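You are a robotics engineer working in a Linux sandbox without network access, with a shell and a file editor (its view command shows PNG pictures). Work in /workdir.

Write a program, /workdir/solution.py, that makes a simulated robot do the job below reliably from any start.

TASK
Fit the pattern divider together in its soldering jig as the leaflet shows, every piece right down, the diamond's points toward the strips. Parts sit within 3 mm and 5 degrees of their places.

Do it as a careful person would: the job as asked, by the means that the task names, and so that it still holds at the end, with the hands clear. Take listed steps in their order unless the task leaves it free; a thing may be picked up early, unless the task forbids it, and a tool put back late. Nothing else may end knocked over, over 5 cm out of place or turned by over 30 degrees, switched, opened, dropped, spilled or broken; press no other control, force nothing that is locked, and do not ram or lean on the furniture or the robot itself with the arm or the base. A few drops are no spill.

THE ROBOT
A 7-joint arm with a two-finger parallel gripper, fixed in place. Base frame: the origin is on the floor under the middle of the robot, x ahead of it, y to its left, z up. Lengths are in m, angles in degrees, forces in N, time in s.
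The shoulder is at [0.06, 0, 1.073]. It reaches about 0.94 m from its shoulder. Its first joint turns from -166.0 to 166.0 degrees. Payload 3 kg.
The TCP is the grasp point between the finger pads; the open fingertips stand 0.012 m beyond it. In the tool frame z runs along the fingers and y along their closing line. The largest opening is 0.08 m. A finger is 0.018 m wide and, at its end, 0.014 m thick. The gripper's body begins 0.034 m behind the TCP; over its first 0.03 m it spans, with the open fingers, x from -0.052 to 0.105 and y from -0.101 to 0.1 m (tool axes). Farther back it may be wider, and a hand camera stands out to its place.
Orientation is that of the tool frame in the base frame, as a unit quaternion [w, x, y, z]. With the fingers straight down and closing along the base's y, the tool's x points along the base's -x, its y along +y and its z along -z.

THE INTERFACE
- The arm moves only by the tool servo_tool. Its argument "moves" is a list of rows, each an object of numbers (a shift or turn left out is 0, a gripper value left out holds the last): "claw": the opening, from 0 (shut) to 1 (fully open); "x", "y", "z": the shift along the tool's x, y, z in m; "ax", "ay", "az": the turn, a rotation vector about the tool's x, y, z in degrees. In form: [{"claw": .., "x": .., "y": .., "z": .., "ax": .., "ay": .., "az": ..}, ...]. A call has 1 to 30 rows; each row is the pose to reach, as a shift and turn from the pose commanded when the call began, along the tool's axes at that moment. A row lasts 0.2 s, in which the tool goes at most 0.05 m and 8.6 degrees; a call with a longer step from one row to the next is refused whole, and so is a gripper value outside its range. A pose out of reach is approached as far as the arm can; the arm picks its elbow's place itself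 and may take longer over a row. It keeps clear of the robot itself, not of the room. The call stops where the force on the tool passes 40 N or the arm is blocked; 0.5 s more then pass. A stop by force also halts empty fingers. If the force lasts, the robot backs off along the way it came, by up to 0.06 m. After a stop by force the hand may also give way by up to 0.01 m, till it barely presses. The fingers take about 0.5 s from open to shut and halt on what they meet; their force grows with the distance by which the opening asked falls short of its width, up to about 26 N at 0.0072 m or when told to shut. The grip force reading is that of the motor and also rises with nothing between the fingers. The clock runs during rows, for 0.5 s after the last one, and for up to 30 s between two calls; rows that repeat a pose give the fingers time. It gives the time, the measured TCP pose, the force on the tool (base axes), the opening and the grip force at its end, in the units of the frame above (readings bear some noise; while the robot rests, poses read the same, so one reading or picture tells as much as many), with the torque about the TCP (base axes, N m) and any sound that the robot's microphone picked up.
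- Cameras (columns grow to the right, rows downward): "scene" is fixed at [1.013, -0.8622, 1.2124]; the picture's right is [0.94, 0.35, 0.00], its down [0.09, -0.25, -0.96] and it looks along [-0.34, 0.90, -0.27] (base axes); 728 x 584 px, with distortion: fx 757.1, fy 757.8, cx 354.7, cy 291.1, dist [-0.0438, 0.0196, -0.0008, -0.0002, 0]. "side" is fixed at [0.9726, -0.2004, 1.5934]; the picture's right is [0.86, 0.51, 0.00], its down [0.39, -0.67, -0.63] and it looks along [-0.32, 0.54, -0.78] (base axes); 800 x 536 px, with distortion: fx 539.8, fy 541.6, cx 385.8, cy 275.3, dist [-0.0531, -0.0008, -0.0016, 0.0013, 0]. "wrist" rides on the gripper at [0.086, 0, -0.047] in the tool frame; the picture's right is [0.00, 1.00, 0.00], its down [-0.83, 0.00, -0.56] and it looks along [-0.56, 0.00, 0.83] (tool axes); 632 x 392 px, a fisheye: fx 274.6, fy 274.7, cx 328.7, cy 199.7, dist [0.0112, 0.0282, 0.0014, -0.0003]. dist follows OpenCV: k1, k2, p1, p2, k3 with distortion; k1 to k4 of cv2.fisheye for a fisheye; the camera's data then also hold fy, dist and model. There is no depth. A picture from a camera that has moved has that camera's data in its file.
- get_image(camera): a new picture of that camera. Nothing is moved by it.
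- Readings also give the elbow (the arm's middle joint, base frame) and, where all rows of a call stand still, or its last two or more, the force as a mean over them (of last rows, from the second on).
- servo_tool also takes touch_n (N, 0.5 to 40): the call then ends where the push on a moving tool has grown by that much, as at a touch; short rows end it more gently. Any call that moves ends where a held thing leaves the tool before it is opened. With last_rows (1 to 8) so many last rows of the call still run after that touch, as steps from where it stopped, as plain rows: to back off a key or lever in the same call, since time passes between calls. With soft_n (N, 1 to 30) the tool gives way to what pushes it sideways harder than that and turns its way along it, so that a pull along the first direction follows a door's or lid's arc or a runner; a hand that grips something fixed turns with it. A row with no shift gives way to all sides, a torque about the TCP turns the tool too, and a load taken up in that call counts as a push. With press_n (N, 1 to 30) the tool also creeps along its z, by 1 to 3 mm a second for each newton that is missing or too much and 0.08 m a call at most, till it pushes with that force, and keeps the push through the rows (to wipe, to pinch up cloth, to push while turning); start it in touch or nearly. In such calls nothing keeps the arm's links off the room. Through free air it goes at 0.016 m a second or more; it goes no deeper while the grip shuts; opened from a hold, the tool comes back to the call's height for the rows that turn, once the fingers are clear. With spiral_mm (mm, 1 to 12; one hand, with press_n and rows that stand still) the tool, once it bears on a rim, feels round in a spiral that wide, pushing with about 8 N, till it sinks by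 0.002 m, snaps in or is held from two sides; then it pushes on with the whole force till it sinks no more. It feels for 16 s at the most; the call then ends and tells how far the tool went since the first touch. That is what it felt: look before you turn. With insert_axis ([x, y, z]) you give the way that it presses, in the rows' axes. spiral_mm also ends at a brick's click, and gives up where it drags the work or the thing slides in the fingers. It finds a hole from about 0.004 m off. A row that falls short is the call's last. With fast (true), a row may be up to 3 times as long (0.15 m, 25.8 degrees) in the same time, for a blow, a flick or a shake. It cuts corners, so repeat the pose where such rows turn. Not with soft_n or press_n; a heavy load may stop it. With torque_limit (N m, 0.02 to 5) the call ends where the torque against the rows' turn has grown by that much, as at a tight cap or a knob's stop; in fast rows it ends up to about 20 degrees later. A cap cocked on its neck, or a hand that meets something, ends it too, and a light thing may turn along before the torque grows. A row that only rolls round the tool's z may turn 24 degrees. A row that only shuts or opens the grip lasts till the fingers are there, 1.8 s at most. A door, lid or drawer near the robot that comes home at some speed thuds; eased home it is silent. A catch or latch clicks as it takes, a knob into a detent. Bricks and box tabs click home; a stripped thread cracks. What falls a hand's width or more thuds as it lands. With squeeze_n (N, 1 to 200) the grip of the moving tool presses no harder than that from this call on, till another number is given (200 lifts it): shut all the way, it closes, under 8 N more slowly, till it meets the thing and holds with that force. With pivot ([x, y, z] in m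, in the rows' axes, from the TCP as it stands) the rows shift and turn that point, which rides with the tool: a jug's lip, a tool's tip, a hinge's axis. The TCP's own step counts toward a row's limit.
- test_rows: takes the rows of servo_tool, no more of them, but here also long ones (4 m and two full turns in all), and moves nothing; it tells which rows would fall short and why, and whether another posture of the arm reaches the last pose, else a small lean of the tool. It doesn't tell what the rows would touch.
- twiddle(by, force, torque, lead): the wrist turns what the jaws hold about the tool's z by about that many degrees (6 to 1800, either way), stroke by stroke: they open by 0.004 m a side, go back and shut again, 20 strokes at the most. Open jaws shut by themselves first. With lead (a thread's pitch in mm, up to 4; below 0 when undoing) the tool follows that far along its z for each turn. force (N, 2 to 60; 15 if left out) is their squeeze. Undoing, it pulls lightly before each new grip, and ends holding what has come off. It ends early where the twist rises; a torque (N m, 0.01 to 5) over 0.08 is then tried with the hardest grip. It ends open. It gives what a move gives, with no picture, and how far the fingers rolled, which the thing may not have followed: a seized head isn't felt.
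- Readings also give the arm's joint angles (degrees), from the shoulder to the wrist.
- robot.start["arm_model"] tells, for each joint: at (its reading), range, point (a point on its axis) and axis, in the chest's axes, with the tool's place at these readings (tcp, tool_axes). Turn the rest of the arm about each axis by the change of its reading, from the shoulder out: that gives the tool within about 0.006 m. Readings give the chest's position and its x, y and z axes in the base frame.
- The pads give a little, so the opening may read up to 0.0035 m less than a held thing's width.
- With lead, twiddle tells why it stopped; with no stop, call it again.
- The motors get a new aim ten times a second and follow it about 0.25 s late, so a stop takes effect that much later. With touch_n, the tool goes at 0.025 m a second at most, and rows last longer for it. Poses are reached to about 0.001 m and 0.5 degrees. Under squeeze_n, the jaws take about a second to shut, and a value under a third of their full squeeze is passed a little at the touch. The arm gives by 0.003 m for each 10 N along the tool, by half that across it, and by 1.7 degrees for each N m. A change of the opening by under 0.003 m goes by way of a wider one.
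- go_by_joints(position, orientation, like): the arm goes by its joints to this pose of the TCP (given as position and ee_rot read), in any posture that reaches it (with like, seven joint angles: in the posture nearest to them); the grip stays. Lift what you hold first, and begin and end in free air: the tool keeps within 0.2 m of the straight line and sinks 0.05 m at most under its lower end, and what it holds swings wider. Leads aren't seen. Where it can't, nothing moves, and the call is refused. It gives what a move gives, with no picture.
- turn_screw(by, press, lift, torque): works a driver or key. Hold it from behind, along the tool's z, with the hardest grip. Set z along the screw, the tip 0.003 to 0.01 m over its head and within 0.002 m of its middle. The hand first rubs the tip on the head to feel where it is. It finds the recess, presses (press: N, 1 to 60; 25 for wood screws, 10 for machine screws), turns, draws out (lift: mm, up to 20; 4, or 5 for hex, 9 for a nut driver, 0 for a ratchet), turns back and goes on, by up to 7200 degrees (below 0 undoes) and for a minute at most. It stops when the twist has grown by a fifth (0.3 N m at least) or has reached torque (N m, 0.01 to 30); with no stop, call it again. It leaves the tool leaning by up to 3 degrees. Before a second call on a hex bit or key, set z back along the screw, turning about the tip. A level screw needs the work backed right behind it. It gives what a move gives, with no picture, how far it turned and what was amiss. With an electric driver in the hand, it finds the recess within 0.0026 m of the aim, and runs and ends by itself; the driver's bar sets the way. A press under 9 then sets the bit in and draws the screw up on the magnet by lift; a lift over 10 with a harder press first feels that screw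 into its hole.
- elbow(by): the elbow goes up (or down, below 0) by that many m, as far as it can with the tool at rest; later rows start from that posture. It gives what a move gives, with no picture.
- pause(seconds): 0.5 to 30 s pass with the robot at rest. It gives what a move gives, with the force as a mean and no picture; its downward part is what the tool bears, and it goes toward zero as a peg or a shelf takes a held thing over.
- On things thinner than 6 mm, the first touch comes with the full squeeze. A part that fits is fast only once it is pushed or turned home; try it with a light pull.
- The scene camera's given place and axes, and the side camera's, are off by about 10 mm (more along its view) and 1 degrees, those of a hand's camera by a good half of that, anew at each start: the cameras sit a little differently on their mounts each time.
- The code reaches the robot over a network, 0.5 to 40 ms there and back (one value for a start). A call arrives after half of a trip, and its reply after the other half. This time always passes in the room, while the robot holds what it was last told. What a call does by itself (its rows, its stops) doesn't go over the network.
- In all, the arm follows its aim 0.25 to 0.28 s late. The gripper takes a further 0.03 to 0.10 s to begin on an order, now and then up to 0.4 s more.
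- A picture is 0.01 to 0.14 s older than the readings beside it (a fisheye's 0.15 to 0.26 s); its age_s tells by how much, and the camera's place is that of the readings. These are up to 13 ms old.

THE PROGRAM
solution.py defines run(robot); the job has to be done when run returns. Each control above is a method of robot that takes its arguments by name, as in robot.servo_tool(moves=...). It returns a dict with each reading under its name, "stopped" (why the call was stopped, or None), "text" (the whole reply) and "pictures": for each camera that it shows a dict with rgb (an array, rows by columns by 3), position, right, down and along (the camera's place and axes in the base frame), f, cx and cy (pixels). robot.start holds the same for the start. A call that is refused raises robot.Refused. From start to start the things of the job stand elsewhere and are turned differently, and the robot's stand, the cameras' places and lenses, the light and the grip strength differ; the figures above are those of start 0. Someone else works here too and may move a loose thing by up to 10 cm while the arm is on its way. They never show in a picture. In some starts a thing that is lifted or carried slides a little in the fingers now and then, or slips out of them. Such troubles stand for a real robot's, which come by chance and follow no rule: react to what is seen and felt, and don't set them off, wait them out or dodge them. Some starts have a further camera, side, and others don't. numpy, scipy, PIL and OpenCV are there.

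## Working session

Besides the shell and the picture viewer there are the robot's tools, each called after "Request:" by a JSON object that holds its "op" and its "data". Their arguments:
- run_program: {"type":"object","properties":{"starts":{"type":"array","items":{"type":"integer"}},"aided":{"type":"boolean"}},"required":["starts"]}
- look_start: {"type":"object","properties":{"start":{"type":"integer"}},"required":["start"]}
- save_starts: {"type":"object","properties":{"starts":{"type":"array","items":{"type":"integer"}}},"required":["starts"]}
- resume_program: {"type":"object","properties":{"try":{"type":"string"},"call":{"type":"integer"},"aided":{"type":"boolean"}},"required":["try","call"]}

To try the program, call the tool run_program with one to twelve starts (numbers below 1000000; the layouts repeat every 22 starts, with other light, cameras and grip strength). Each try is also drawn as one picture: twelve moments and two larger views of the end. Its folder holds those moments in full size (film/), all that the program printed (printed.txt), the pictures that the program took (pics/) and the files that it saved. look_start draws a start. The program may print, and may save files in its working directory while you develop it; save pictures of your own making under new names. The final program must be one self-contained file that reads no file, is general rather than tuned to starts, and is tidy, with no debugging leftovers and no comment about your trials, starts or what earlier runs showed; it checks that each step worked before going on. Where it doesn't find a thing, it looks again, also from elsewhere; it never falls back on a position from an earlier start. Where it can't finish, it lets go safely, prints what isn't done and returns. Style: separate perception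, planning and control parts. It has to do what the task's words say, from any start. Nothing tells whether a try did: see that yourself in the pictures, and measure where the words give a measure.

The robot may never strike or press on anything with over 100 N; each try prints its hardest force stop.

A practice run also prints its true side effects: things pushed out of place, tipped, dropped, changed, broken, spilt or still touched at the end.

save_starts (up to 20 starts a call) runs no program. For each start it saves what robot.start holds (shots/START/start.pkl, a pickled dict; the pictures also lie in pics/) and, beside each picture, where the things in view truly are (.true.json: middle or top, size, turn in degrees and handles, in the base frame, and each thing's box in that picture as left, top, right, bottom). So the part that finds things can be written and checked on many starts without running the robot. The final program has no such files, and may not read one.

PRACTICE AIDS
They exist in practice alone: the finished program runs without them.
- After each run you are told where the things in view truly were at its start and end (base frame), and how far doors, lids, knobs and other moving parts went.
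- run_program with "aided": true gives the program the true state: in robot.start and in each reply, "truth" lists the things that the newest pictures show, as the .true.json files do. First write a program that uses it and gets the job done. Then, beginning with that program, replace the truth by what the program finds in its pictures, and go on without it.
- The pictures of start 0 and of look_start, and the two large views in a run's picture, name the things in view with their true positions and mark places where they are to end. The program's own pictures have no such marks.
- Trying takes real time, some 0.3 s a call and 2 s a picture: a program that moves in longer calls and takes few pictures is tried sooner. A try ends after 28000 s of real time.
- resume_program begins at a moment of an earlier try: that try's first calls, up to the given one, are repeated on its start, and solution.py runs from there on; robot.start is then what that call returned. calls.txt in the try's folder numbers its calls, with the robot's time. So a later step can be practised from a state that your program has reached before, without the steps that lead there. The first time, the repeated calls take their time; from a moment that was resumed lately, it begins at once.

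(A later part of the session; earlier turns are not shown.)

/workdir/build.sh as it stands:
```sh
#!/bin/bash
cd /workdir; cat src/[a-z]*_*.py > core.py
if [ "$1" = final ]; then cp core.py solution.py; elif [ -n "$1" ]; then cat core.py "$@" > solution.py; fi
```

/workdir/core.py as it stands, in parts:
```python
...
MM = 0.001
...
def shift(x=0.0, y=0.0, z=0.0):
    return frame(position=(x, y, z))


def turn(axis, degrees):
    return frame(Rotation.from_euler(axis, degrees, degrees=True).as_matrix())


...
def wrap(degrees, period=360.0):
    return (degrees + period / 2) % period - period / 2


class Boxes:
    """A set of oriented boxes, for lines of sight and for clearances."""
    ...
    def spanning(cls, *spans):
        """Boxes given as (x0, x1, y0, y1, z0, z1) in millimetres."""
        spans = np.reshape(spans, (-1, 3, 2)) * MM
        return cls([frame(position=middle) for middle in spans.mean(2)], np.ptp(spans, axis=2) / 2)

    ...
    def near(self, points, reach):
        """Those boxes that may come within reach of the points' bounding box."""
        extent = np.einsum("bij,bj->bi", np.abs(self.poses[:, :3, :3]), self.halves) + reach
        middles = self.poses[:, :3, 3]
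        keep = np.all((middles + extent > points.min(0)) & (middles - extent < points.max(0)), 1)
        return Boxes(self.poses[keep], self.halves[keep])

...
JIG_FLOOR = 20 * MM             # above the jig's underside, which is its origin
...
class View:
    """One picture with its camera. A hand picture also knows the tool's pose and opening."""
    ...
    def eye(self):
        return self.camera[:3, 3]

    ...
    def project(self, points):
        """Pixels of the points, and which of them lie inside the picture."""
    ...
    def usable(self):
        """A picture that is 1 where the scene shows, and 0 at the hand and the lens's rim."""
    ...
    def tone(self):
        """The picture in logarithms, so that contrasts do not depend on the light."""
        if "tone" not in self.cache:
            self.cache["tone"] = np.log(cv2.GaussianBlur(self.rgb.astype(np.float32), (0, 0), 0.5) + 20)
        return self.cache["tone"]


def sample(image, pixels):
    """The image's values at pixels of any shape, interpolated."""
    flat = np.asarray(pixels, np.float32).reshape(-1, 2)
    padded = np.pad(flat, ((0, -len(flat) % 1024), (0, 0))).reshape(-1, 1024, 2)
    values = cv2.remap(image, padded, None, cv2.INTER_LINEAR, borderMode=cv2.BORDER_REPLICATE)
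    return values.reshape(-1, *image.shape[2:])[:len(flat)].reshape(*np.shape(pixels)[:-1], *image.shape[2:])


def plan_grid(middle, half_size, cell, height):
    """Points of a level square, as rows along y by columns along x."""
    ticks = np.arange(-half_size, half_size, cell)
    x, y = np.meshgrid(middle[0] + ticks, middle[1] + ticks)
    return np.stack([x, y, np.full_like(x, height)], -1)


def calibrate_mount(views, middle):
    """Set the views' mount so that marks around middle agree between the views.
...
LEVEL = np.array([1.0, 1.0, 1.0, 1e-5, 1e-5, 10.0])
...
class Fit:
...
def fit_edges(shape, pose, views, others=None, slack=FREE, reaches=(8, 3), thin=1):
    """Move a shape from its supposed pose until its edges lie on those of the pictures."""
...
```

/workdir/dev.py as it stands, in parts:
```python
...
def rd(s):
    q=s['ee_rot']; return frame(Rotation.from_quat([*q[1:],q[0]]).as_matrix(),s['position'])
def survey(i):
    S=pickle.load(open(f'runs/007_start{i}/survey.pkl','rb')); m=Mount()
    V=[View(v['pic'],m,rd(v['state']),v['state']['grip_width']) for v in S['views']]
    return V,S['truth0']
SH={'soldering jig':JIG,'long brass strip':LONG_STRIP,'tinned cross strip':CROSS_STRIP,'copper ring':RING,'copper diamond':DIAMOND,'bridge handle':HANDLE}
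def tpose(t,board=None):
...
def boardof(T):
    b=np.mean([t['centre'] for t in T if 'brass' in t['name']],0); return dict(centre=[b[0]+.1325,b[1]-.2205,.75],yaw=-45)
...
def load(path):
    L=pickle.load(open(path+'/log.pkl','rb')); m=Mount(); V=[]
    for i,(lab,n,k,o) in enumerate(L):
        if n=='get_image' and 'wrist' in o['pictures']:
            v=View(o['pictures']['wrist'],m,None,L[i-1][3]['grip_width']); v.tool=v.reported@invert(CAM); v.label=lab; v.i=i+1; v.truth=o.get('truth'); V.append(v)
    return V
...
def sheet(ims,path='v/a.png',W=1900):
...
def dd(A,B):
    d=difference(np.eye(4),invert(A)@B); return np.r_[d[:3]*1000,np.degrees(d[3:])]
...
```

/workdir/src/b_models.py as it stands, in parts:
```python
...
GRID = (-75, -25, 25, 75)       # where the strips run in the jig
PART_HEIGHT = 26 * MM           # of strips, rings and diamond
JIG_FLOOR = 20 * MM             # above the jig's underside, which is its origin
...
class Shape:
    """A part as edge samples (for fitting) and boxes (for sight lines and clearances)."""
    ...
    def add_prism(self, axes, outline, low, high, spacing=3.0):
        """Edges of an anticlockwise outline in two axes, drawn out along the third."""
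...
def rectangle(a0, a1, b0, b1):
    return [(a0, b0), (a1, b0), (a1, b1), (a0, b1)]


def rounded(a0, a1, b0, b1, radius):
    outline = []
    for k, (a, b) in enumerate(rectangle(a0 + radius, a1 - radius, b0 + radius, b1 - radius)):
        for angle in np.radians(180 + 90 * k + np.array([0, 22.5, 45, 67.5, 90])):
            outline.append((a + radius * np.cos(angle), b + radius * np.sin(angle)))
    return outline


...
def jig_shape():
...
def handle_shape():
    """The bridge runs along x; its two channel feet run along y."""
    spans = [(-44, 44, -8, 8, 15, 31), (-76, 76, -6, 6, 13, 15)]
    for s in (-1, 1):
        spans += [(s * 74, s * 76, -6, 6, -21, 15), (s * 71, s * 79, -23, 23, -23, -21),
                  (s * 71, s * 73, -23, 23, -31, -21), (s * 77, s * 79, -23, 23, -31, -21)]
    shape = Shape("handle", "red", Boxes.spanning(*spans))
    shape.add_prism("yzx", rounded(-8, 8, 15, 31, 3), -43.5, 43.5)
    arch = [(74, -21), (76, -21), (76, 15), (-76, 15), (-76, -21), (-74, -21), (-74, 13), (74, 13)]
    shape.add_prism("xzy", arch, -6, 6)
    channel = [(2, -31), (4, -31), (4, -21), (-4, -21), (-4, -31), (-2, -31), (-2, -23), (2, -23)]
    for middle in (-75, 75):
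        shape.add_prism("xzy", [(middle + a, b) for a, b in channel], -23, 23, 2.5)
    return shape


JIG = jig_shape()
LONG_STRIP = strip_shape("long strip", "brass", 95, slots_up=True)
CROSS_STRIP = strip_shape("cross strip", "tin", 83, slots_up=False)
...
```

```bash
cd /workdir && cat dev.py xh.py x1.py
```

```text
from core import *
import pickle,time
np.set_printoptions(suppress=True,linewidth=170,precision=3)
def rd(s):
    q=s['ee_rot']; return frame(Rotation.from_quat([*q[1:],q[0]]).as_matrix(),s['position'])
def survey(i):
    S=pickle.load(open(f'runs/007_start{i}/survey.pkl','rb')); m=Mount()
    V=[View(v['pic'],m,rd(v['state']),v['state']['grip_width']) for v in S['views']]
    return V,S['truth0']
SH={'soldering jig':JIG,'long brass strip':LONG_STRIP,'tinned cross strip':CROSS_STRIP,'copper ring':RING,'copper diamond':DIAMOND,'bridge handle':HANDLE}
def tpose(t,board=None):
    sh=SH[t['name']]; P=shift(*t['centre'])@turn('z',t['yaw']+(90 if sh is HANDLE else 0))
    if sh is JIG: P=P@shift(z=-0.016)
    if board is None: return P
    B=shift(*board['centre'])@turn('z',board['yaw'])
    if sh is HANDLE and 1<t['tilt']<6:
        e=[np.abs(apply(invert(B)@P,(s*.075,0,0))[:2])-(.37,.16) for s in(1,-1)]
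        P=P@turn('y',t['tilt']*(1 if e[0].max()>e[1].max() else -1))
    if 45>t['tilt']>5 and sh in(RING,DIAMOND):
        l=apply(invert(B),P[:3,3])
        out=B[:3,0]*np.sign(l[0]) if abs(l[0])-.37>abs(l[1])-.16 else B[:3,1]*np.sign(l[1])
        P=nudge(P,np.r_[0,0,0,np.cross(UP,out)*np.radians(t['tilt'])])
    return P
def boardof(T):
    b=np.mean([t['centre'] for t in T if 'brass' in t['name']],0); return dict(centre=[b[0]+.1325,b[1]-.2205,.75],yaw=-45)
CAM=frame(np.array([[0,-.8264,-.5631],[1,0,0],[0,-.5631,.8264]]),(.0858,0,-.0474))
def load(path):
    L=pickle.load(open(path+'/log.pkl','rb')); m=Mount(); V=[]
    for i,(lab,n,k,o) in enumerate(L):
        if n=='get_image' and 'wrist' in o['pictures']:
            v=View(o['pictures']['wrist'],m,None,L[i-1][3]['grip_width']); v.tool=v.reported@invert(CAM); v.label=lab; v.i=i+1; v.truth=o.get('truth'); V.append(v)
    return V
def draw(view,items,scale=3,others=None,crop=True,gamma=.8):
    im=cv2.resize((255*(view.rgb[...,::-1]/255.)**gamma).astype('u1'),None,fx=scale,fy=scale,interpolation=cv2.INTER_CUBIC); A=[]
    for sh,P in items:
        bl=Boxes.union([sh.boxes.placed(P),view.hand(),others or Boxes()])
        _,px,nr,_,w=visible_edges(sh.edges,P,view,bl); A.append(px)
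        for p in px: cv2.circle(im,tuple(np.round(((p+.5)*scale-.5)*8).astype(int).tolist()),6,(0,255,0),-1,cv2.LINE_AA,3)
    A=np.concatenate(A) if A else []
    if crop and len(A):
        a=np.maximum(A.min(0)-12,0).astype(int)*scale; b=(A.max(0)+12).astype(int)*scale; im=im[a[1]:b[1],a[0]:b[0]]
    return im
def sheet(ims,path='v/a.png',W=1900):
    rows=[[]]
    for i in ims:
        if sum(j.shape[1]+4 for j in rows[-1])+i.shape[1]>W and rows[-1]: rows.append([])
        rows[-1].append(i[:,:W])
    out=[]
    for r in rows:
        h=max(i.shape[0] for i in r); x=np.hstack([np.pad(i,((0,h+4-i.shape[0]),(0,4),(0,0))) for i in r]); out.append(x)
    w=max(o.shape[1] for o in out); cv2.imwrite(path,np.vstack([np.pad(o,((0,0),(0,w-o.shape[1]),(0,0))) for o in out]))
def dd(A,B):
    d=difference(np.eye(4),invert(A)@B); return np.r_[d[:3]*1000,np.degrees(d[3:])]
def ortho(view,P,ur,vr,s=8,gamma=.8):
    u,v=np.meshgrid(np.arange(ur[0],ur[1],1/s),np.arange(vr[0],vr[1],1/s))
    px,ins=view.project(apply(P,np.stack([u,v,0*u],-1)*MM))
    im=cv2.remap(view.rgb,px.astype('f4'),None,cv2.INTER_CUBIC)*ins[...,None]
    im=np.ascontiguousarray((255*(im[...,::-1]/255.)**gamma).astype('u1'))
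    for k in range(-400,400):
        if s<4 and k%10: continue
        x=int((k-ur[0])*s); cv2.line(im,(x,0),(x,10 if k%5==0 else 4),(0,255,0),1)
        if k%(10 if s>=4 else 50)==0: cv2.putText(im,str(k),(x-10,24),0,0.4,(0,255,255),1)
        y=int((k-vr[0])*s); cv2.line(im,(0,y),(10 if k%5==0 else 4,y),(0,255,0),1)
        if k%(10 if s>=4 else 50)==0: cv2.putText(im,str(k),(12,y+4),0,0.4,(0,255,255),1)
    return im

import pickle
SH={'soldering jig':JIG,'long brass strip':LONG_STRIP,'tinned cross strip':CROSS_STRIP,'copper ring':RING,'copper diamond':DIAMOND,'bridge handle':HANDLE}
np.set_printoptions(suppress=True,linewidth=170,precision=1)
class Spy:
    def __init__(s,r): s.r=r; s.start=r.start; s.Refused=r.Refused; s.log=[]; s.label=''; s.f=open('log.txt','w')
    def __getattr__(s,n):
        def call(**k):
            o=getattr(s.r,n)(**k); s.log.append((s.label,n,k,o)); return o
        return call
    def say(s,*a): print(len(s.log),*a,file=s.f,flush=True)
def tpose(t,board):
    sh=SH[t['name']]; P=shift(*t['centre'])@turn('z',t['yaw']+(90 if sh is HANDLE else 0))
    if sh is JIG: P=P@shift(z=-0.016)
    if sh is HANDLE and 1<t['tilt']<6:
        B=shift(*board['centre'])@turn('z',board['yaw']); e=[np.abs(apply(invert(B)@P,(s*.075,0,0))[:2])-(.37,.16) for s in(1,-1)]
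        P=P@turn('y',t['tilt']*(1 if e[0].max()>e[1].max() else -1))
    if t['tilt']>5 and sh in(RING,DIAMOND):
        B=shift(*board['centre'])@turn('z',board['yaw']); l=apply(invert(B),P[:3,3])
        out=B[:3,0]*np.sign(l[0]) if abs(l[0])-.37>abs(l[1])-.16 else B[:3,1]*np.sign(l[1])
        P=nudge(P,np.r_[0,0,0,np.cross(UP,out)*np.radians(t['tilt'])])
    return P

import pickle
SH={'soldering jig':JIG,'long brass strip':LONG_STRIP,'tinned cross strip':CROSS_STRIP,'copper ring':RING,'copper diamond':DIAMOND,'bridge handle':HANDLE}
np.set_printoptions(suppress=True,linewidth=170,precision=1)
class Spy:
    def __init__(s,r): s.r=r; s.start=r.start; s.Refused=r.Refused; s.log=[]; s.label=''; s.f=open('log.txt','w')
    def __getattr__(s,n):
        def call(**k):
            o=getattr(s.r,n)(**k); s.log.append((s.label,n,k,o)); return o
        return call
    def say(s,*a): print(len(s.log),*a,file=s.f,flush=True)
def tpose(t,board):
    sh=SH[t['name']]; P=shift(*t['centre'])@turn('z',t['yaw']+(90 if sh is HANDLE else 0))
    if sh is JIG: P=P@shift(z=-0.016)
    if sh is HANDLE and 1<t['tilt']<6:
        B=shift(*board['centre'])@turn('z',board['yaw']); e=[np.abs(apply(invert(B)@P,(s*.075,0,0))[:2])-(.37,.16) for s in(1,-1)]
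        P=P@turn('y',t['tilt']*(1 if e[0].max()>e[1].max() else -1))
    if t['tilt']>5 and sh in(RING,DIAMOND):
        B=shift(*board['centre'])@turn('z',board['yaw']); l=apply(invert(B),P[:3,3])
        out=B[:3,0]*np.sign(l[0]) if abs(l[0])-.37>abs(l[1])-.16 else B[:3,1]*np.sign(l[1])
        P=nudge(P,np.r_[0,0,0,np.cross(UP,out)*np.radians(t['tilt'])])
    return P
def run(robot):
    robot=Spy(robot); say=robot.say; arm=Arm(robot); R=arm.reach
    T=robot.start['truth']; b=np.mean([t['centre'] for t in T if 'brass' in t['name']],0); board=dict(centre=[b[0]+.1325,b[1]-.2205,.75],yaw=-45)
    def truth():
        return robot.get_image(camera='scene')['truth']
    def brief(T,sh,near):
        L=[t for t in T if SH.get(t['name']) is sh]
        if not L: return None
        t=min(L,key=lambda t:np.linalg.norm(np.array(t['centre'])-near)); return t
    def travel(goal,**k):
        top=max(0.89,goal[2,3]); p=arm.pose
        if p[2,3]<0.885: arm.move(raised(p,0.89-p[2,3]))
        return arm.move(raised(goal,top-goal[2,3]),**k) or arm.move(goal,stride=.02,rest=1)
    def err(goal):
        d=difference(goal,arm.pose); return d[:3]*1000,np.degrees(d[3:])
    J=tpose([t for t in T if t['name']=='soldering jig'][0],board)
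    az=R.bearing(J[:3,3])
    def overview():
        S=stance(az,18); S[:3,3]=J[:3,3]-0.04*turn('z',az)[:3,0]-S[:3,:3]@(CAMERA_PLACE+CAMERA_AXIS*.36)
        travel(S,opening=.08); arm.look(); return robot.log[-1][3]['truth']
    prev=list(T)
    try:
      for sh in (LONG_STRIP,CROSS_STRIP,RING,DIAMOND,HANDLE):
        for seat in seats(sh):
            robot.label='overview'; T=overview()
            J=tpose([t for t in T if t['name']=='soldering jig'][0],board)
            loose=[t for t in T if SH.get(t['name']) is sh and np.abs(apply(invert(J),t['centre'])[:2]).max()>.11]
            if not loose: say('none loose',sh.name); break
            t=min(loose,key=lambda t:np.hypot(*t['centre'][:2])); P=tpose(t,board)
            for u in T:
                if u['name'] in SH and prev and min(np.linalg.norm(np.array(u['centre'])-w['centre']) for w in prev if w['name']==u['name'])>.004 and np.abs(apply(invert(J),u['centre'])[:2]).max()>.11: say('MOVED',u)
            prev[:]=T
            across=heading(P[:3,1]) if sh not in(RING,DIAMOND) else R.bearing(P[:3,3])
            if abs(wrap(across-R.bearing(P[:3,3])))>90: across+=180
            S=stance(across,0); S[:3,3]=P[:3,3]-S[:3,:3]@(CAMERA_PLACE+CAMERA_AXIS*.2)
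            robot.label='find'; travel(S); arm.look()
            u=brief(robot.log[-1][3]['truth'],sh,P[:3,3])
            if u and np.linalg.norm(np.array(u['centre'])-t['centre'])>.003: say('MOVED at find',t,u); t.update(u); P=tpose(t,board)
            obs=np.concatenate([apply(tpose(u,board),SH[u['name']].skin) for u in T if u['name'] in SH and u is not t])
            best=None
            for g in grasps(sh):
                if best and g.cost>best[0]: break
                tool=g.tool(P)
                if not(R.allows(tool) and R.allows(raised(tool,.1))) or clearance(tool,g.opening,obs)<.002: continue
                for sym in range(0,360,{RING:15,DIAMOND:90}.get(sh,180)):
                    put=J@seat@turn('z',sym)@g.hold
                    if not R.allows(put,.03): continue
                    c=g.cost+abs(R.roll(tool)+30)/200+abs(R.roll(put)+30)/200+abs(tool[2,1])*8
                    if (best is None or c<best[0]) and (sh in(RING,DIAMOND) or clearance(put,g.width+.01,obs)>.001): best=(c,g,put,J@seat@turn('z',sym))
            if not best: say('no grasp',t); continue
            c,g,put,goal=best; tool=g.tool(P)
            say('==',sh.name,t['centre'],t['tilt'],'cost',round(c,2),'hold',g.hold[:3,3]*1000,'pitch',round(tilt(g.hold@DOWN)),'roll',g.roll,'spare',round(R.spare(tool)*1000),'j7',round(R.roll(tool)),round(R.roll(put)))
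            robot.label='pre'; s=travel(tool@shift(z=-.06) if sh in(RING,DIAMOND) else raised(tool,.06),opening=g.opening); arm.look()
            say('pre',s,arm.reply['joint angles'])
            robot.label='down'; s=arm.move(tool@shift(z=-.022),stride=.015); arm.settle(tool@shift(z=-.02)); s=arm.move(tool,stride=.005,touch_n=8); say('at',s,*err(tool)); arm.settle(tool,.5*MM); say('at',*err(tool))
            robot.label='grip'; arm.grip(0); say('grip',arm.opening,arm.reply['gripper_force'],arm.force,arm.reply['moment'])
            arm.look()
            def inhand():
                u=brief(robot.log[-1][3]['truth'],sh,arm.pose[:3,3])
                if u: say('  inhand',robot.label,apply(invert(arm.pose),u['centre'])*1000,'tilt',u['tilt'],'yaw',u['yaw'],'w',arm.opening,arm.force,arm.reply['moment'],arm.reply['stopped'])
            inhand()
            robot.label='lift'; s=arm.move(raised(arm.pose,.03),stride=.01); s2=arm.move(raised(arm.pose,.07)); say('lift',s,s2); arm.look(); inhand()
            robot.label='hover'; h=.03 if sh is not HANDLE else .015
            s=travel(raised(put,h+.02)); say('carry',s); arm.look(); inhand()
            u=brief(robot.log[-1][3]['truth'],sh,arm.pose[:3,3]); off=apply(invert(arm.pose),u['centre'])-invert(g.hold)[:3,3]
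            if np.linalg.norm(off)>.02 or arm.opening<g.width-.004 or arm.opening<.0008:
                say('LOST',u); arm.grip(.08); continue
            if np.linalg.norm(off)>.0012: say('OFF',off*1000); put=put@shift(*-off)
            h={LONG_STRIP:.014,CROSS_STRIP:.028,HANDLE:.011}.get(sh,.028)
            arm.move(raised(put,h+.003),stride=.008,rest=1); arm.settle(raised(put,h),.6*MM)
            robot.label='low'; arm.look(); inhand()
            robot.label='insert'; end=.0115 if sh in(RING,DIAMOND) else -.003
            for k,(dx,dy) in enumerate([(0,0),(0,0),(1,0),(-1,0),(0,1),(0,-1),(1,1),(-1,-1),(1,-1),(-1,1)]):
                aim=shift(dx*MM,dy*MM)@put
                if k: arm.move(raised(aim,h),stride=.004); arm.settle(raised(aim,h),.5*MM,2)
                s=arm.move(raised(aim,end),stride=.002,touch_n=4); say('insert',k,bool(s),*err(put),arm.force,arm.reply['moment'])
                if arm.pose[2,3]-put[2,3]<h-.008: break
            arm.look(); inhand()
            robot.label='release'; arm.grip(g.width+.008); arm.move(raised(arm.pose,.06),stride=.015); arm.look()
            u=brief(robot.log[-1][3]['truth'],sh,goal[:3,3]); say('  end',(np.array(u['centre'])-goal[:3,3])*1000,u['tilt'],u['yaw'])
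      robot.label='overview'; overview()
    finally:
        pickle.dump(robot.log,open('log.pkl','wb'))
```

```bash
cd /workdir && cat x3.py | tail -60; cat t4.py | head -60; cat t6.py; ls runs; ls runs/010_start1; cat start0/pics/000_scene.json | head -50
```

```text
def run(robot):
    robot=Spy(robot); say=robot.say; arm=Arm(robot); R=arm.reach
    T=robot.start['truth']; t=min([t for t in T if 'brass' in t['name']],key=lambda t:t['centre'][0]); P=tpose(t,None)
    def travel(goal,**k):
        top=max(0.86,goal[2,3]); p=arm.pose
        if p[2,3]<0.855: arm.move(raised(p,0.86-p[2,3]))
        return arm.move(raised(goal,top-goal[2,3]),**k) or arm.move(goal,stride=.02,rest=1)
    E=P@shift(0,-.015,-.013)
    def st(label):
        robot.label=label; arm.look(); T=robot.log[-1][3]['truth']
        u=min([t for t in T if 'brass' in t['name']],key=lambda t:np.linalg.norm(t['centre']-arm.pose[:3,3]))
        say(label,'tip',apply(invert(E),arm.pose[:3,3])*1000-[0,0,12],'strip',apply(invert(E),u['centre'])*1000,u['tilt'],u['yaw'],'w',arm.opening,arm.reply['gripper_force'],arm.force,arm.reply['stopped']); return u
    try:
        tool=P@shift(z=.012)@DOWN
        travel(raised(tool,.03),opening=.018); arm.move(tool,stride=.006); arm.grip(0); arm.move(raised(tool,.02),stride=.01)
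        put=E@shift(0,-.05,.03)@DOWN@turn('x',14)
        arm.move(raised(put,.015)); arm.move(put,stride=.005); arm.grip(.07); arm.move(raised(put,.05)); u=st('flat')
        for rep,(sq,y0,y1) in enumerate([(2,-6,3),(4,-6,3),(1,-8,2)]):
            tool=shift(*u['centre'][:2],.749+.012)@turn('z',u['yaw'])@DOWN
            if (tool[:3,0]@P[:3,0])>0: tool=tool@turn('z',180)
            arm.move(raised(tool,.02),opening=.042); arm.move(raised(tool,.006),stride=.005); arm.move(raised(tool,-.003),stride=.001,touch_n=3); st('touch')
            arm.reply=robot.servo_tool(moves=[{'claw':0}]*3,squeeze_n=200,press_n=2); st('shut')
            arm.move(raised(arm.pose,.02),stride=.005); st('lifted')
            def at(y,z): return E@shift(0,y*MM,(z+12)*MM)@DOWN
            arm.move(at(y0,20),stride=.01); arm.move(at(y0,8),stride=.001,touch_n=2); st('on rails')
            arm.reply=robot.servo_tool(moves=[{'claw':0}]*3,squeeze_n=sq); st('light')
            arm.move(at(y0,5),stride=.001); st('down1')
            arm.move(at(y0,1),stride=.001); st('down2')
            for y in np.linspace(y0,y1,4)[1:]:
                arm.move(at(y,1),stride=.001); st('in')
            arm.move(at(-2,1),stride=.001); st('back')
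            arm.reply=robot.servo_tool(moves=[{'claw':0}]*3,squeeze_n=200); st('squeeze')
            arm.move(raised(arm.pose,.02),stride=.01); st('up')
            put=E@shift(0,-.05,.03)@DOWN@turn('x',14)
            arm.move(raised(put,.015)); arm.move(put,stride=.005); arm.grip(.07); arm.move(raised(put,.05)); u=st('flat')
    finally:
        pickle.dump(robot.log,open('log.pkl','wb'))
from dev import *
np.set_printoptions(precision=2)
L=pickle.load(open('runs/005_start0/log.pkl','rb')); m=Mount(); V=[]
for r in L[:16]:
    v=View(r['pictures']['wrist'],m,None,.08); v.tool=v.reported@invert(CAM); V.append(v)
pts,med=calibrate_mount(V,np.array([.614,.395,.76])); print(med,dd(np.eye(4),m.error))
L=pickle.load(open('runs/003_start0/log.pkl','rb'))
for r in L[11:13]:
    v=View(r['pictures']['wrist'],m,None,.08); v.tool=v.reported@invert(CAM); V.append(v)
_,T=survey(0); B=boardof(T); items=[(SH[t['name']],tpose(t,B)) for t in T if t['name'] in SH]
out=[]
for k,(sh,P) in enumerate(items):
    oth=Boxes.union([s.boxes.placed(p) for j,(s,p) in enumerate(items) if j!=k])
    t=time.time(); f=fit_edges(sh,P,V,oth,LEVEL if sh is JIG else FREE); print(sh.name,dd(P,f.pose),round(f.score,2),round(f.seen),round(time.time()-t,2)); out.append((sh,f.pose))
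pickle.dump((V,[(s.name,p) for s,p in out]),open('s0.pkl','wb'))
sheet([draw(V[15],[out[-1]]),draw(V[16],[out[-1]]),draw(V[17],[out[-1]]),draw(V[14],[out[-3]]),draw(V[13],[out[-2]]),draw(V[11],[out[10]]),draw(V[12],[out[2]])])
from dev import *
import sys
V=load(sys.argv[1]); a,b=int(sys.argv[2]),int(sys.argv[3]); ims=[]
for v in V[a:b]:
    im=np.ascontiguousarray(cv2.resize(v.rgb[:,130:530,::-1],None,fx=.94,fy=.94)); cv2.putText(im,f'{v.i} {v.label}',(5,20),0,.6,(0,255,0),2); ims.append(im)
sheet(ims)
003_start0
004_start16
005_start0
006_start0
007_start0
007_start1
007_start10
007_start2
007_start3
007_start4
007_start5
007_start6
007_start7
007_start8
007_start9
008_start0
008_start1
008_start2
008_start3
009_start0
010_start1
010_start11
010_start2
010_start4
010_start5
010_start6
010_start7
010_start8
011_start0
calls.txt
film
film.png
log.pkl
log.txt
pics
printed.txt
solution.py
{"position": [1.013, -0.8622, 1.2124], "right": [0.9368, 0.3498, 0.0], "down": [0.0928, -0.2486, -0.9642], "along": [-0.3373, 0.9032, -0.2653], "f": 757.1, "cx": 354.7, "cy": 291.1, "fy": 757.8, "dist": [-0.0438, 0.0196, -0.0008, -0.0002, 0], "model": "radial", "age_s": 0.028}
```

View /workdir/start0/pics/000_side.png

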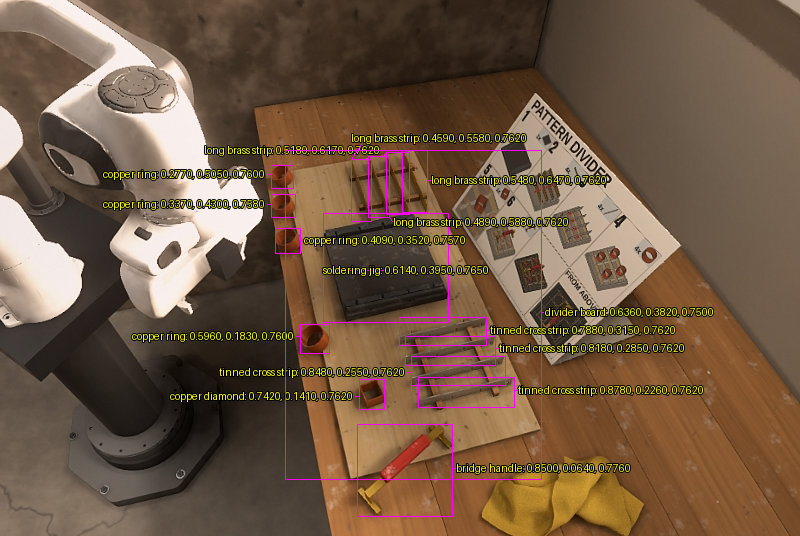

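View /workdir/start0/pics/000_scene.png

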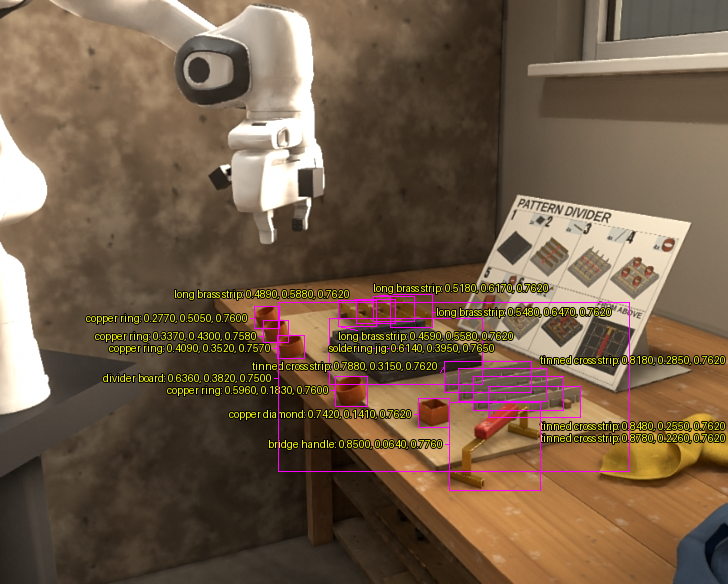

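```bash
cd /workdir && cat runs/007_start0/solution.py | sed -n '/^def run/,$p' | head -50; cat > t7.py <<'E'
from dev import *
V,T=survey(3)
sheet([np.ascontiguousarray(v.rgb[...,::-1]) for v in V])
for i in range(22):
    s=pickle.load(open(f'shots/{i}/start.pkl','rb')); 
    import json,glob
    f=sorted(glob.glob(f'shots/{i}/pics/*scene*.true.json'))[0]; T=json.load(open(f)); T=T['things'] if isinstance(T,dict) else T
    J=[t for t in T if 'jig' in t['name']][0]
    print(i,list(s['pictures']),np.round(s['position'],2),np.round(s['chest position'],2),J['centre'],J['yaw'],np.round(s['pictures']['scene']['position'],2))
E
python t7.py
```

```text
def run(robot):
    a=Arm(robot); out=[]
    J=[t for t in robot.start['truth'] if 'jig' in t['name']][0]['centre']; J=np.array([J[0],J[1],0.77])
    az=np.degrees(np.arctan2(J[1],J[0]-0.06)); f=Rz(az)[:,0]; l=Rz(az)[:,1]
    def look(target,dist,yaw,pitch=0,roll=0,claw=None):
        R=down(yaw,pitch,roll); p=np.array(target)-R@(CAM+AL*dist)
        a.move(p,R,claw=claw)
        st=robot.pause(seconds=0.6); a.last=st
        r=robot.get_image(camera='wrist'); out.append(dict(pic=r['pictures']['wrist'],state={k:v for k,v in st.items() if k not in('truth','pictures')},truth=r['truth']))
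    look(J-0.04*f,0.36,az,18)
    look(J-0.09*f+0.24*l,0.27,az+20,20)
    look(J-0.09*f-0.24*l,0.27,az-20,20)
    look(J,0.20,az-80,0)
    look(J,0.19,az,10)
    look(J,0.20,az+90,15,0)
    look(J,0.20,az+180,5)
    pickle.dump(dict(views=out,truth0=robot.start['truth']),open('survey.pkl','wb'))
0 ['scene', 'wrist', 'side'] [0.55 0.06 1.04] [-0.    0.    1.07] [0.614, 0.395, 0.765] 136.0 [ 1.01 -0.86  1.21]
1 ['scene', 'wrist', 'side'] [0.41 0.13 1.09] [0.   0.   1.07] [0.573, 0.389, 0.765] -45.0 [ 0.6  -0.48  1.22]
2 ['scene', 'wrist', 'side'] [0.18 0.38 1.05] [-0.   -0.    1.07] [0.608, 0.354, 0.765] -45.0 [ 1.04 -0.41  1.2 ]
3 ['scene', 'wrist', 'side'] [0.44 0.18 1.04] [0.   0.   1.07] [0.608, 0.424, 0.765] -45.0 [ 0.96 -0.38  1.11]
4 ['scene', 'wrist', 'side'] [0.51 0.15 1.  ] [ 0.   -0.    1.07] [0.638, 0.371, 0.765] -47.0 [ 0.95 -0.51  1.12]
5 ['scene', 'wrist', 'side'] [0.4  0.27 1.07] [-0.    0.    1.07] [0.608, 0.424, 0.765] -45.0 [ 0.35 -0.54  1.26]
6 ['scene', 'wrist', 'side'] [0.26 0.31 1.01] [-0.    0.    1.07] [0.602, 0.448, 0.765] 39.0 [ 0.56 -0.49  1.08]
7 ['scene', 'wrist', 'side'] [0.42 0.03 1.01] [-0.   -0.    1.07] [0.573, 0.389, 0.765] -45.0 [ 0.83 -0.78  1.35]
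8 ['scene', 'wrist', 'side'] [0.43 0.23 1.04] [-0.   -0.    1.07] [0.581, 0.353, 0.765] 37.0 [ 0.79 -0.56  1.19]
9 ['scene', 'wrist', 'side'] [0.19 0.36 1.  ] [0.   0.   1.07] [0.617, 0.375, 0.765] 126.0 [ 0.74 -0.58  1.09]
10 ['scene', 'wrist', 'side'] [0.34 0.35 1.08] [-0.   -0.    1.07] [0.537, 0.424, 0.765] -45.0 [ 0.84 -0.44  1.16]
11 ['scene', 'wrist', 'side'] [0.4  0.1  1.03] [-0.   -0.    1.07] [0.643, 0.318, 0.765] -45.0 [ 0.93 -0.94  1.39]
12 ['scene', 'wrist', 'side'] [0.23 0.32 1.03] [-0.   -0.    1.07] [0.587, 0.392, 0.765] 127.0 [ 0.52 -0.51  1.14]
13 ['scene', 'wrist', 'side'] [0.48 0.08 1.08] [-0.    0.    1.07] [0.608, 0.424, 0.765] -45.0 [ 0.63 -0.5   1.2 ]
14 ['scene', 'wrist', 'side'] [0.52 0.06 1.08] [-0.    0.    1.07] [0.608, 0.424, 0.765] -45.0 [ 0.57 -0.49  1.12]
15 ['scene', 'wrist', 'side'] [0.1  0.43 1.1 ] [-0.   -0.    1.07] [0.573, 0.389, 0.765] -45.0 [ 0.93 -0.49  1.17]
16 ['scene', 'wrist', 'side'] [0.39 0.29 1.05] [ 0.   -0.    1.07] [0.499, 0.366, 0.765] -143.0 [ 1.27 -0.57  1.18]
17 ['scene', 'wrist', 'side'] [0.01 0.45 1.  ] [-0.   -0.    1.07] [0.608, 0.424, 0.765] -45.0 [ 1.15 -0.27  1.32]
18 ['scene', 'wrist', 'side'] [0.17 0.39 1.1 ] [ 0.   -0.    1.07] [0.702, 0.288, 0.765] 47.0 [ 0.98 -0.55  1.25]
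19 ['scene', 'wrist', 'side'] [0.19 0.39 1.01] [-0.   -0.    1.07] [0.565, 0.383, 0.765] -145.0 [ 0.76 -0.46  1.3 ]
20 ['scene', 'wrist', 'side'] [0.41 0.35 1.1 ] [-0.   -0.    1.07] [0.58, 0.414, 0.765] -138.0 [ 1.25 -0.67  1.3 ]
21 ['scene', 'wrist', 'side'] [0.42 0.24 0.99] [-0.    0.    1.07] [0.573, 0.46, 0.765] -45.0 [ 0.79 -0.78  1.25]
```

View /workdir/v/a.png

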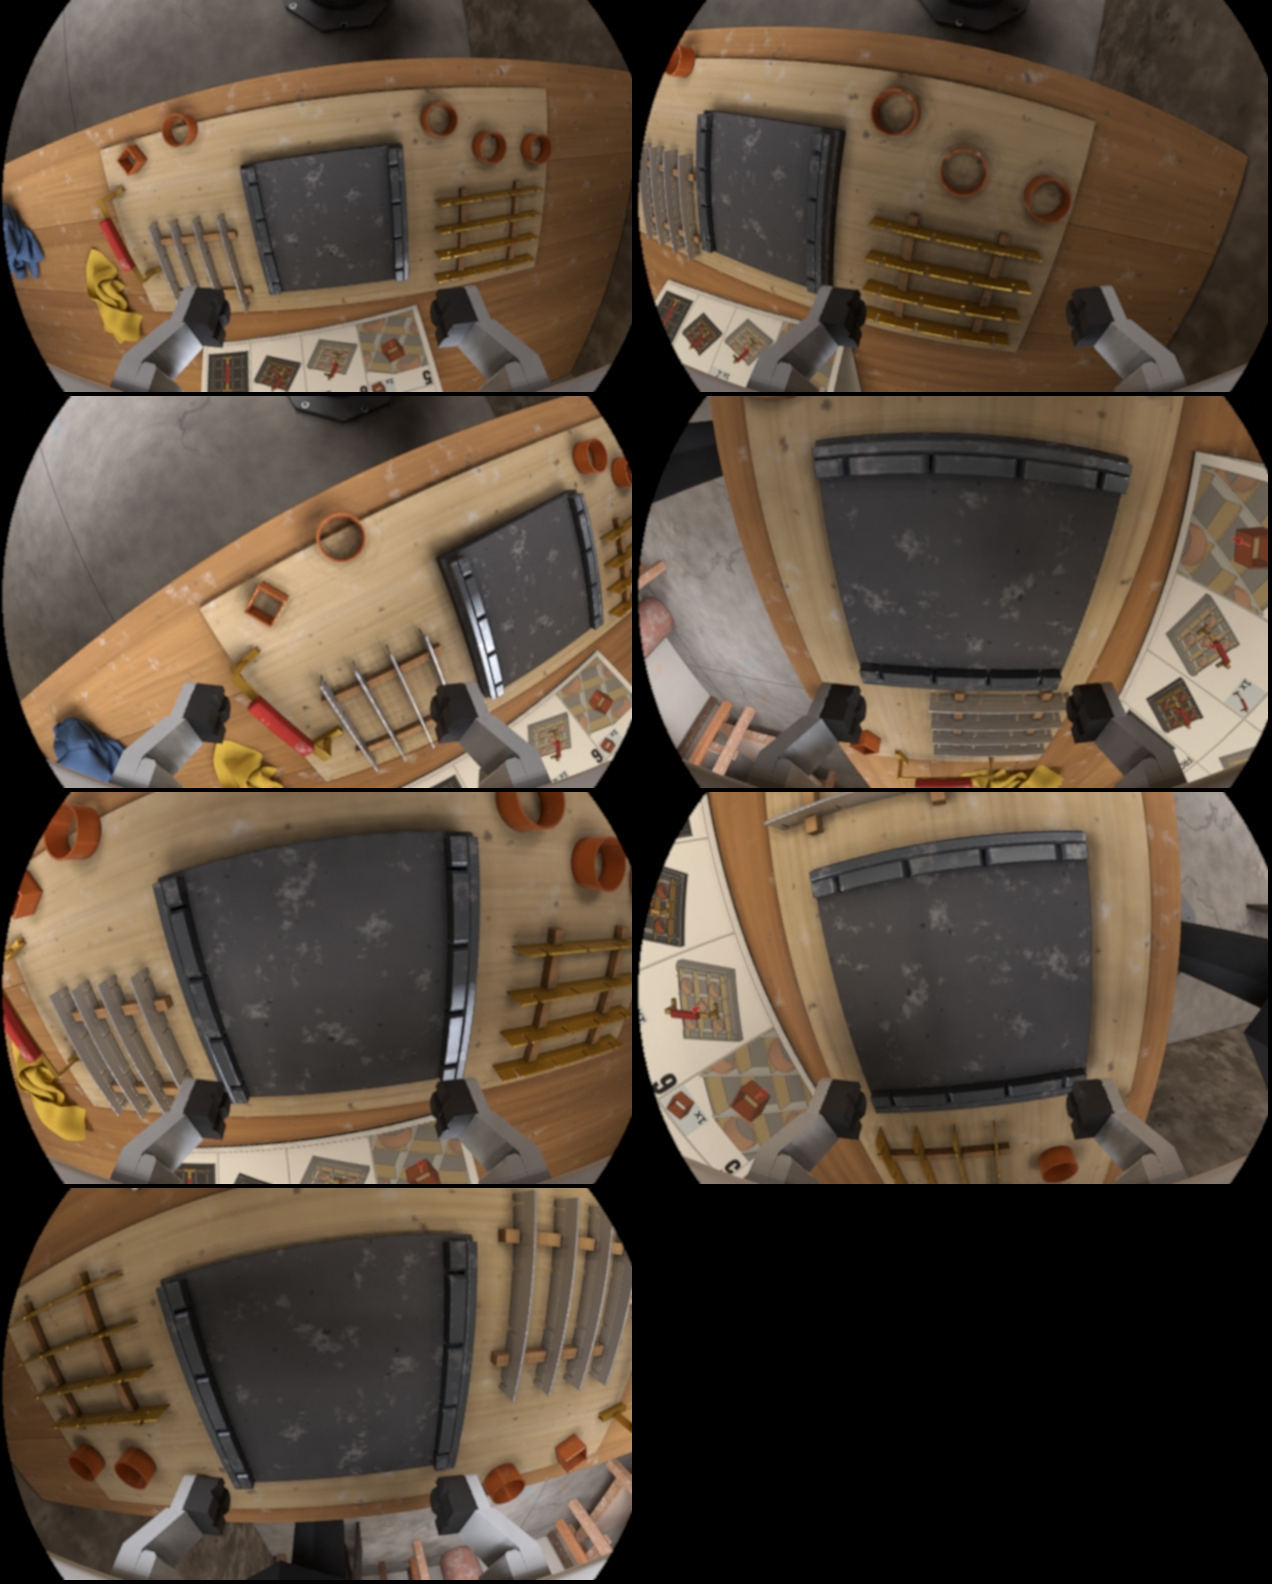

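```bash
cd /workdir && python - <<'E'
import re
s=open('src/b_models.py').read()
s=s.replace('''    spans = [(-44, 44, -8, 8, 15, 31), (-76, 76, -6, 6, 13, 15)]''','''    spans = [(-43, 43, -9, 9, 19, 27), (-43, 43, -5, 5, 15, 31), (-43, 43, -7.5, 7.5, 16.5, 29.5),
             (-76, 76, -6, 6, 13, 15)]''')
s=s.replace("(s * 71, s * 79, -23, 23, -23, -21),","(s * 71, s * 79, -23, 23, -22, -21),")
s=s.replace('rounded(-8, 8, 15, 31, 3), -43.5, 43.5)','rounded(-9, 9, 15, 31, 4), -43.5, 43.5)')
s=s.replace('(-2, -23), (2, -23)]','(-2, -22), (2, -22)]')
s=s.replace('''JIG = jig_shape()
''','''def rack_shape():
    """Two rails on the board, with the strips' slots across them. The origin is on the board."""
    ends = [-78] + [middle + side for middle in RACK_SLOTS for side in (-2, 2)] + [78]
    spans = [(x - 5, x + 5, a, b, 0, 10.5) for x in (-50, 50) for a, b in zip(ends[::2], ends[1::2])]
    shape = Shape("rack", "wood", Boxes.spanning(*spans))
    for span in spans:
        shape.add_prism("xyz", rectangle(*span[:4]), *span[4:])
    return shape


JIG = jig_shape()
RACK = rack_shape()
''')
s=s.replace('''PART_HEIGHT = 26''','''RACK_SLOTS = (-63, -21, 21, 63)
PART_HEIGHT = 26''')
open('src/b_models.py','w').write(s)
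E
cat > src/d2_find.py <<'E'


def ring_kernel(inner, outer, cell, sector=None):
    """Averaging weights over a ring, or over one sixth of it."""
    y, x = np.mgrid[-1:1:complex(2 * int(outer / cell) + 1), -1:1:complex(2 * int(outer / cell) + 1)] * outer
    kernel = (np.hypot(x, y) >= inner) & (np.hypot(x, y) <= outer)
    if sector is not None:
        kernel &= np.abs(wrap(np.degrees(np.arctan2(y, x)) - 60 * sector)) <= 30
    return kernel.astype(np.float32) / kernel.sum()


def dark_squares(views, grid):
    """Points of a level grid, the likeliest first, where a dark jig may lie on lighter ground."""
    cell = grid[0, 1, 0] - grid[0, 0, 0]
    votes = np.zeros(grid.shape[:2])
    for view in views:
        pixels, inside = view.project(grid)
        seen = (inside & (sample(view.usable(), pixels) > 0.9)).astype(np.float32)
        light = sample(view.tone(), pixels)[..., 0]

        def mean(values, kernel):
            share = cv2.filter2D(seen, -1, kernel, borderType=cv2.BORDER_CONSTANT)
            total = cv2.filter2D(values * seen, -1, kernel, borderType=cv2.BORDER_CONSTANT)
            return np.where(share > 0.3, total / np.maximum(share, 0.3), np.nan)

        disc = ring_kernel(0, 0.08, cell)
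        inner = mean(light, disc)
        spread = np.sqrt(np.maximum(mean(light ** 2, disc) - inner ** 2, 0))
        around = np.min([mean(light, ring_kernel(0.135, 0.17, cell, k)) for k in range(6)], axis=0)
        votes += np.fmax(around - inner - spread, 0)
    peaks = (votes == ndimage.maximum_filter(votes, int(0.2 / cell))) & (votes > 0.05)
    return grid[peaks][np.argsort(-votes[peaks])]
E
./build.sh; cat > t8.py <<'E'
from dev import *
import json,glob
for i in range(22):
    s=pickle.load(open(f'shots/{i}/start.pkl','rb'))
    f=sorted(glob.glob(f'shots/{i}/pics/*scene*.true.json'))[0]; T=json.load(open(f)); T=T['things'] if isinstance(T,dict) else T
    J=np.array([t for t in T if 'jig' in t['name']][0]['centre'])
    V={k:View(p,None,rd(s) if k=='wrist' else None,.08) for k,p in s['pictures'].items()}
    g=plan_grid(np.array([.06,0]),1.1,.008,.77); o=[]
    for ks in (['scene'],['scene','wrist'],['scene','wrist','side']):
        t=time.time(); c=dark_squares([V[k] for k in ks],g); r=np.hypot(c[:,0]-.06,c[:,1]); c=c[(r>.3)&(r<.9)]
        o.append(np.round(np.linalg.norm(c[:3,:2]-J[:2],axis=1),2))
    print(i,*o,round(time.time()-t,2))
E
python t8.py
```

```text
0 [0.15] [0.04 0.15] [0.03 0.41] 0.42
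1 [0.03] [0.04] [0.05 0.65] 0.38
2 [0.61 0.07] [0.01 0.61] [0.   0.46 0.61] 0.37
3 [0.52] [0.03 0.52] [0.02 0.52] 0.36
4 [0.54] [0.03 0.54 0.54] [0.02 0.54 0.54] 0.36
5 [0.] [0.   0.32] [0.   0.32] 0.36
6 [0.08] [0.08] [0.04 0.31] 0.37
7 [] [0.04] [0.03] 0.37
8 [] [0.02] [0.02 0.47] 0.36
9 [] [0.02] [0.01] 0.36
10 [0.08 0.4 ] [0.02 0.4 ] [0.03 0.62 0.4 ] 0.37
11 [0.02] [0.02] [0.02 0.39] 0.37
12 [] [0.01] [0.01 0.28] 0.38
13 [0.] [0.03] [0.03] 0.37
14 [0.06] [0.03] [0.03] 0.37
15 [0.47] [0.02 0.47] [0.02 0.51 0.47] 0.38
16 [0.58 0.35 0.46] [0.02 0.58 0.35] [0.02 0.58 0.35] 0.38
17 [0.02 0.61] [0.03 0.61] [0.03 0.61 0.33] 0.38
18 [0.02 0.61] [0.02 0.61] [0.01 0.61] 0.37
19 [0.04 0.28] [0.02 0.28] [0.01 0.28] 0.37
20 [0.06 0.45] [0.02 0.45] [0.02 0.42 0.45] 0.36
21 [0.02] [0.04] [0.04 0.47] 0.36
```

```bash
cd /workdir && cat >> src/d2_find.py <<'E'


def plan_picture(view, grid):
    """A view's tones at the grid's points, NaN where it does not show them."""
    pixels, inside = view.project(grid)
    seen = inside & (sample(view.usable(), pixels) > 0.9)
    return np.where(seen[..., None], sample(view.tone(), pixels), np.nan)


def find_jig(views, floor):
    """Fit the jig to the dark patch that lies around a point of its floor."""
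    cell = 2 * MM
    grid = plan_grid(floor, 0.22, cell, floor[2])
    light = np.ma.median(np.ma.masked_invalid([plan_picture(view, grid)[..., 0] for view in views]), axis=0)
    distance = np.linalg.norm(grid - floor, axis=2)
    dark, pale = np.ma.median(light[distance < 0.06]), np.ma.median(light[distance > 0.16])
    patch = ndimage.binary_fill_holes(np.ma.filled(light < 0.6 * dark + 0.4 * pale, False))
    labels, _ = ndimage.label(ndimage.binary_opening(patch, iterations=8))
    chosen = labels[distance < 0.06].max()
    if not chosen:
        return Fit(shift(*floor), 0.0, 0.0)
    middle, _, angle = cv2.minAreaRect(grid[labels == chosen][:, :2].astype(np.float32) * 1000)
    pose = shift(middle[0] * MM, middle[1] * MM, floor[2] - JIG_FLOOR)
    fits = [fit_edges(JIG, pose @ turn("z", angle + quarter), views, None, LEVEL, (12, 6, 3), thin=2)
            for quarter in (0, 90)]
    return max(fits, key=lambda fit: fit.score)
E
./build.sh; cat > t9.py <<'E'
from dev import *
out={}
for i in range(11):
    V,T=survey(i); B=boardof(T); items=[(SH[t['name']],tpose(t,B)) for t in T if t['name'] in SH]
    J=[p for s,p in items if s is JIG][0]
    t=time.time(); c=dark_squares(V[:3],plan_grid(J[:3,3],.4,.008,.77))[0]
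    m,med=calibrate_mount(V[:3],c); e3=dd(np.eye(4),V[0].mount.error); near=m[np.linalg.norm(m[:,:2]-c[:2],axis=1)<.07]
    f3=find_jig(V[:3],np.r_[c[:2],np.median(near[:,2])])
    m,med=calibrate_mount(V,c); t1=time.time()-t; t=time.time()
    f=find_jig(V,c); d=dd(J,f.pose); d[5]=wrap(d[5],180)
    print(i,len(near),round(np.median(near[:,2]),4),round(f3.score,2),d[[0,1,2,5]],round(f.score,2),round(t1,1),round(time.time()-t,1),(e3-dd(np.eye(4),V[0].mount.error)).round(1))
    out[i]=(V[0].mount.error,f.pose,m)
pickle.dump(out,open('cal007.pkl','wb'))
E
python t9.py
```

```text
0 56 0.7711 0.69 [-0.367  1.185 -0.105 -0.186] 0.72 8.4 1.1 [ 9.8  3.1 -2.5 -0.   0.1 -0.8]
1 79 0.779 0.71 [1.499 0.019 1.038 0.019] 0.72 8.9 0.7 [19.1  2.7 -9.  -0.2  0.4 -1.6]
2 70 0.7728 0.79 [ 1.411 -0.592  0.543 -0.016] 0.79 9.6 0.7 [ 8.  -1.3 -2.9 -0.1  0.1 -0.7]
3 74 0.7672 0.58 [ 0.768  1.551  0.125 -0.031] 0.63 8.3 1.2 [10.8 -2.9  2.8  0.1  0.2 -0.9]
4 66 0.76 0.77 [-0.217  0.487 -0.384  0.443] 0.79 12.1 0.7 [ 0.6 -5.   9.   0.   0.  -0. ]
5 148 0.7684 0.71 [ 0.407 -0.758 -0.911 -0.034] 0.71 9.5 0.7 [13.5 -1.2  0.1 -0.   0.2 -1.1]
6 26 0.761 0.6 [-0.521  1.173  0.019 -0.044] 0.64 7.3 0.6 [35.7 -5.2  8.2  0.1  0.6 -3.1]
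7 172 0.7647 0.77 [-0.913 -1.064  0.432 -0.018] 0.77 9.1 0.8 [ 6.9 -1.2  4.5  0.1  0.1 -0.5]
8 89 0.7754 0.72 [-1.4    0.492 -1.421  0.355] 0.77 8.0 0.7 [17.5  5.3 -8.3 -0.1  0.3 -1.5]
9 148 0.7703 0.79 [-1.387  0.702 -0.582  0.225] 0.81 8.4 0.7 [ 9.5  1.3 -2.  -0.1  0.2 -0.8]
10 97 0.7752 0.74 [1.203 0.749 0.471 0.011] 0.74 7.4 0.7 [16.7  3.2 -6.2 -0.1  0.3 -1.4]
```

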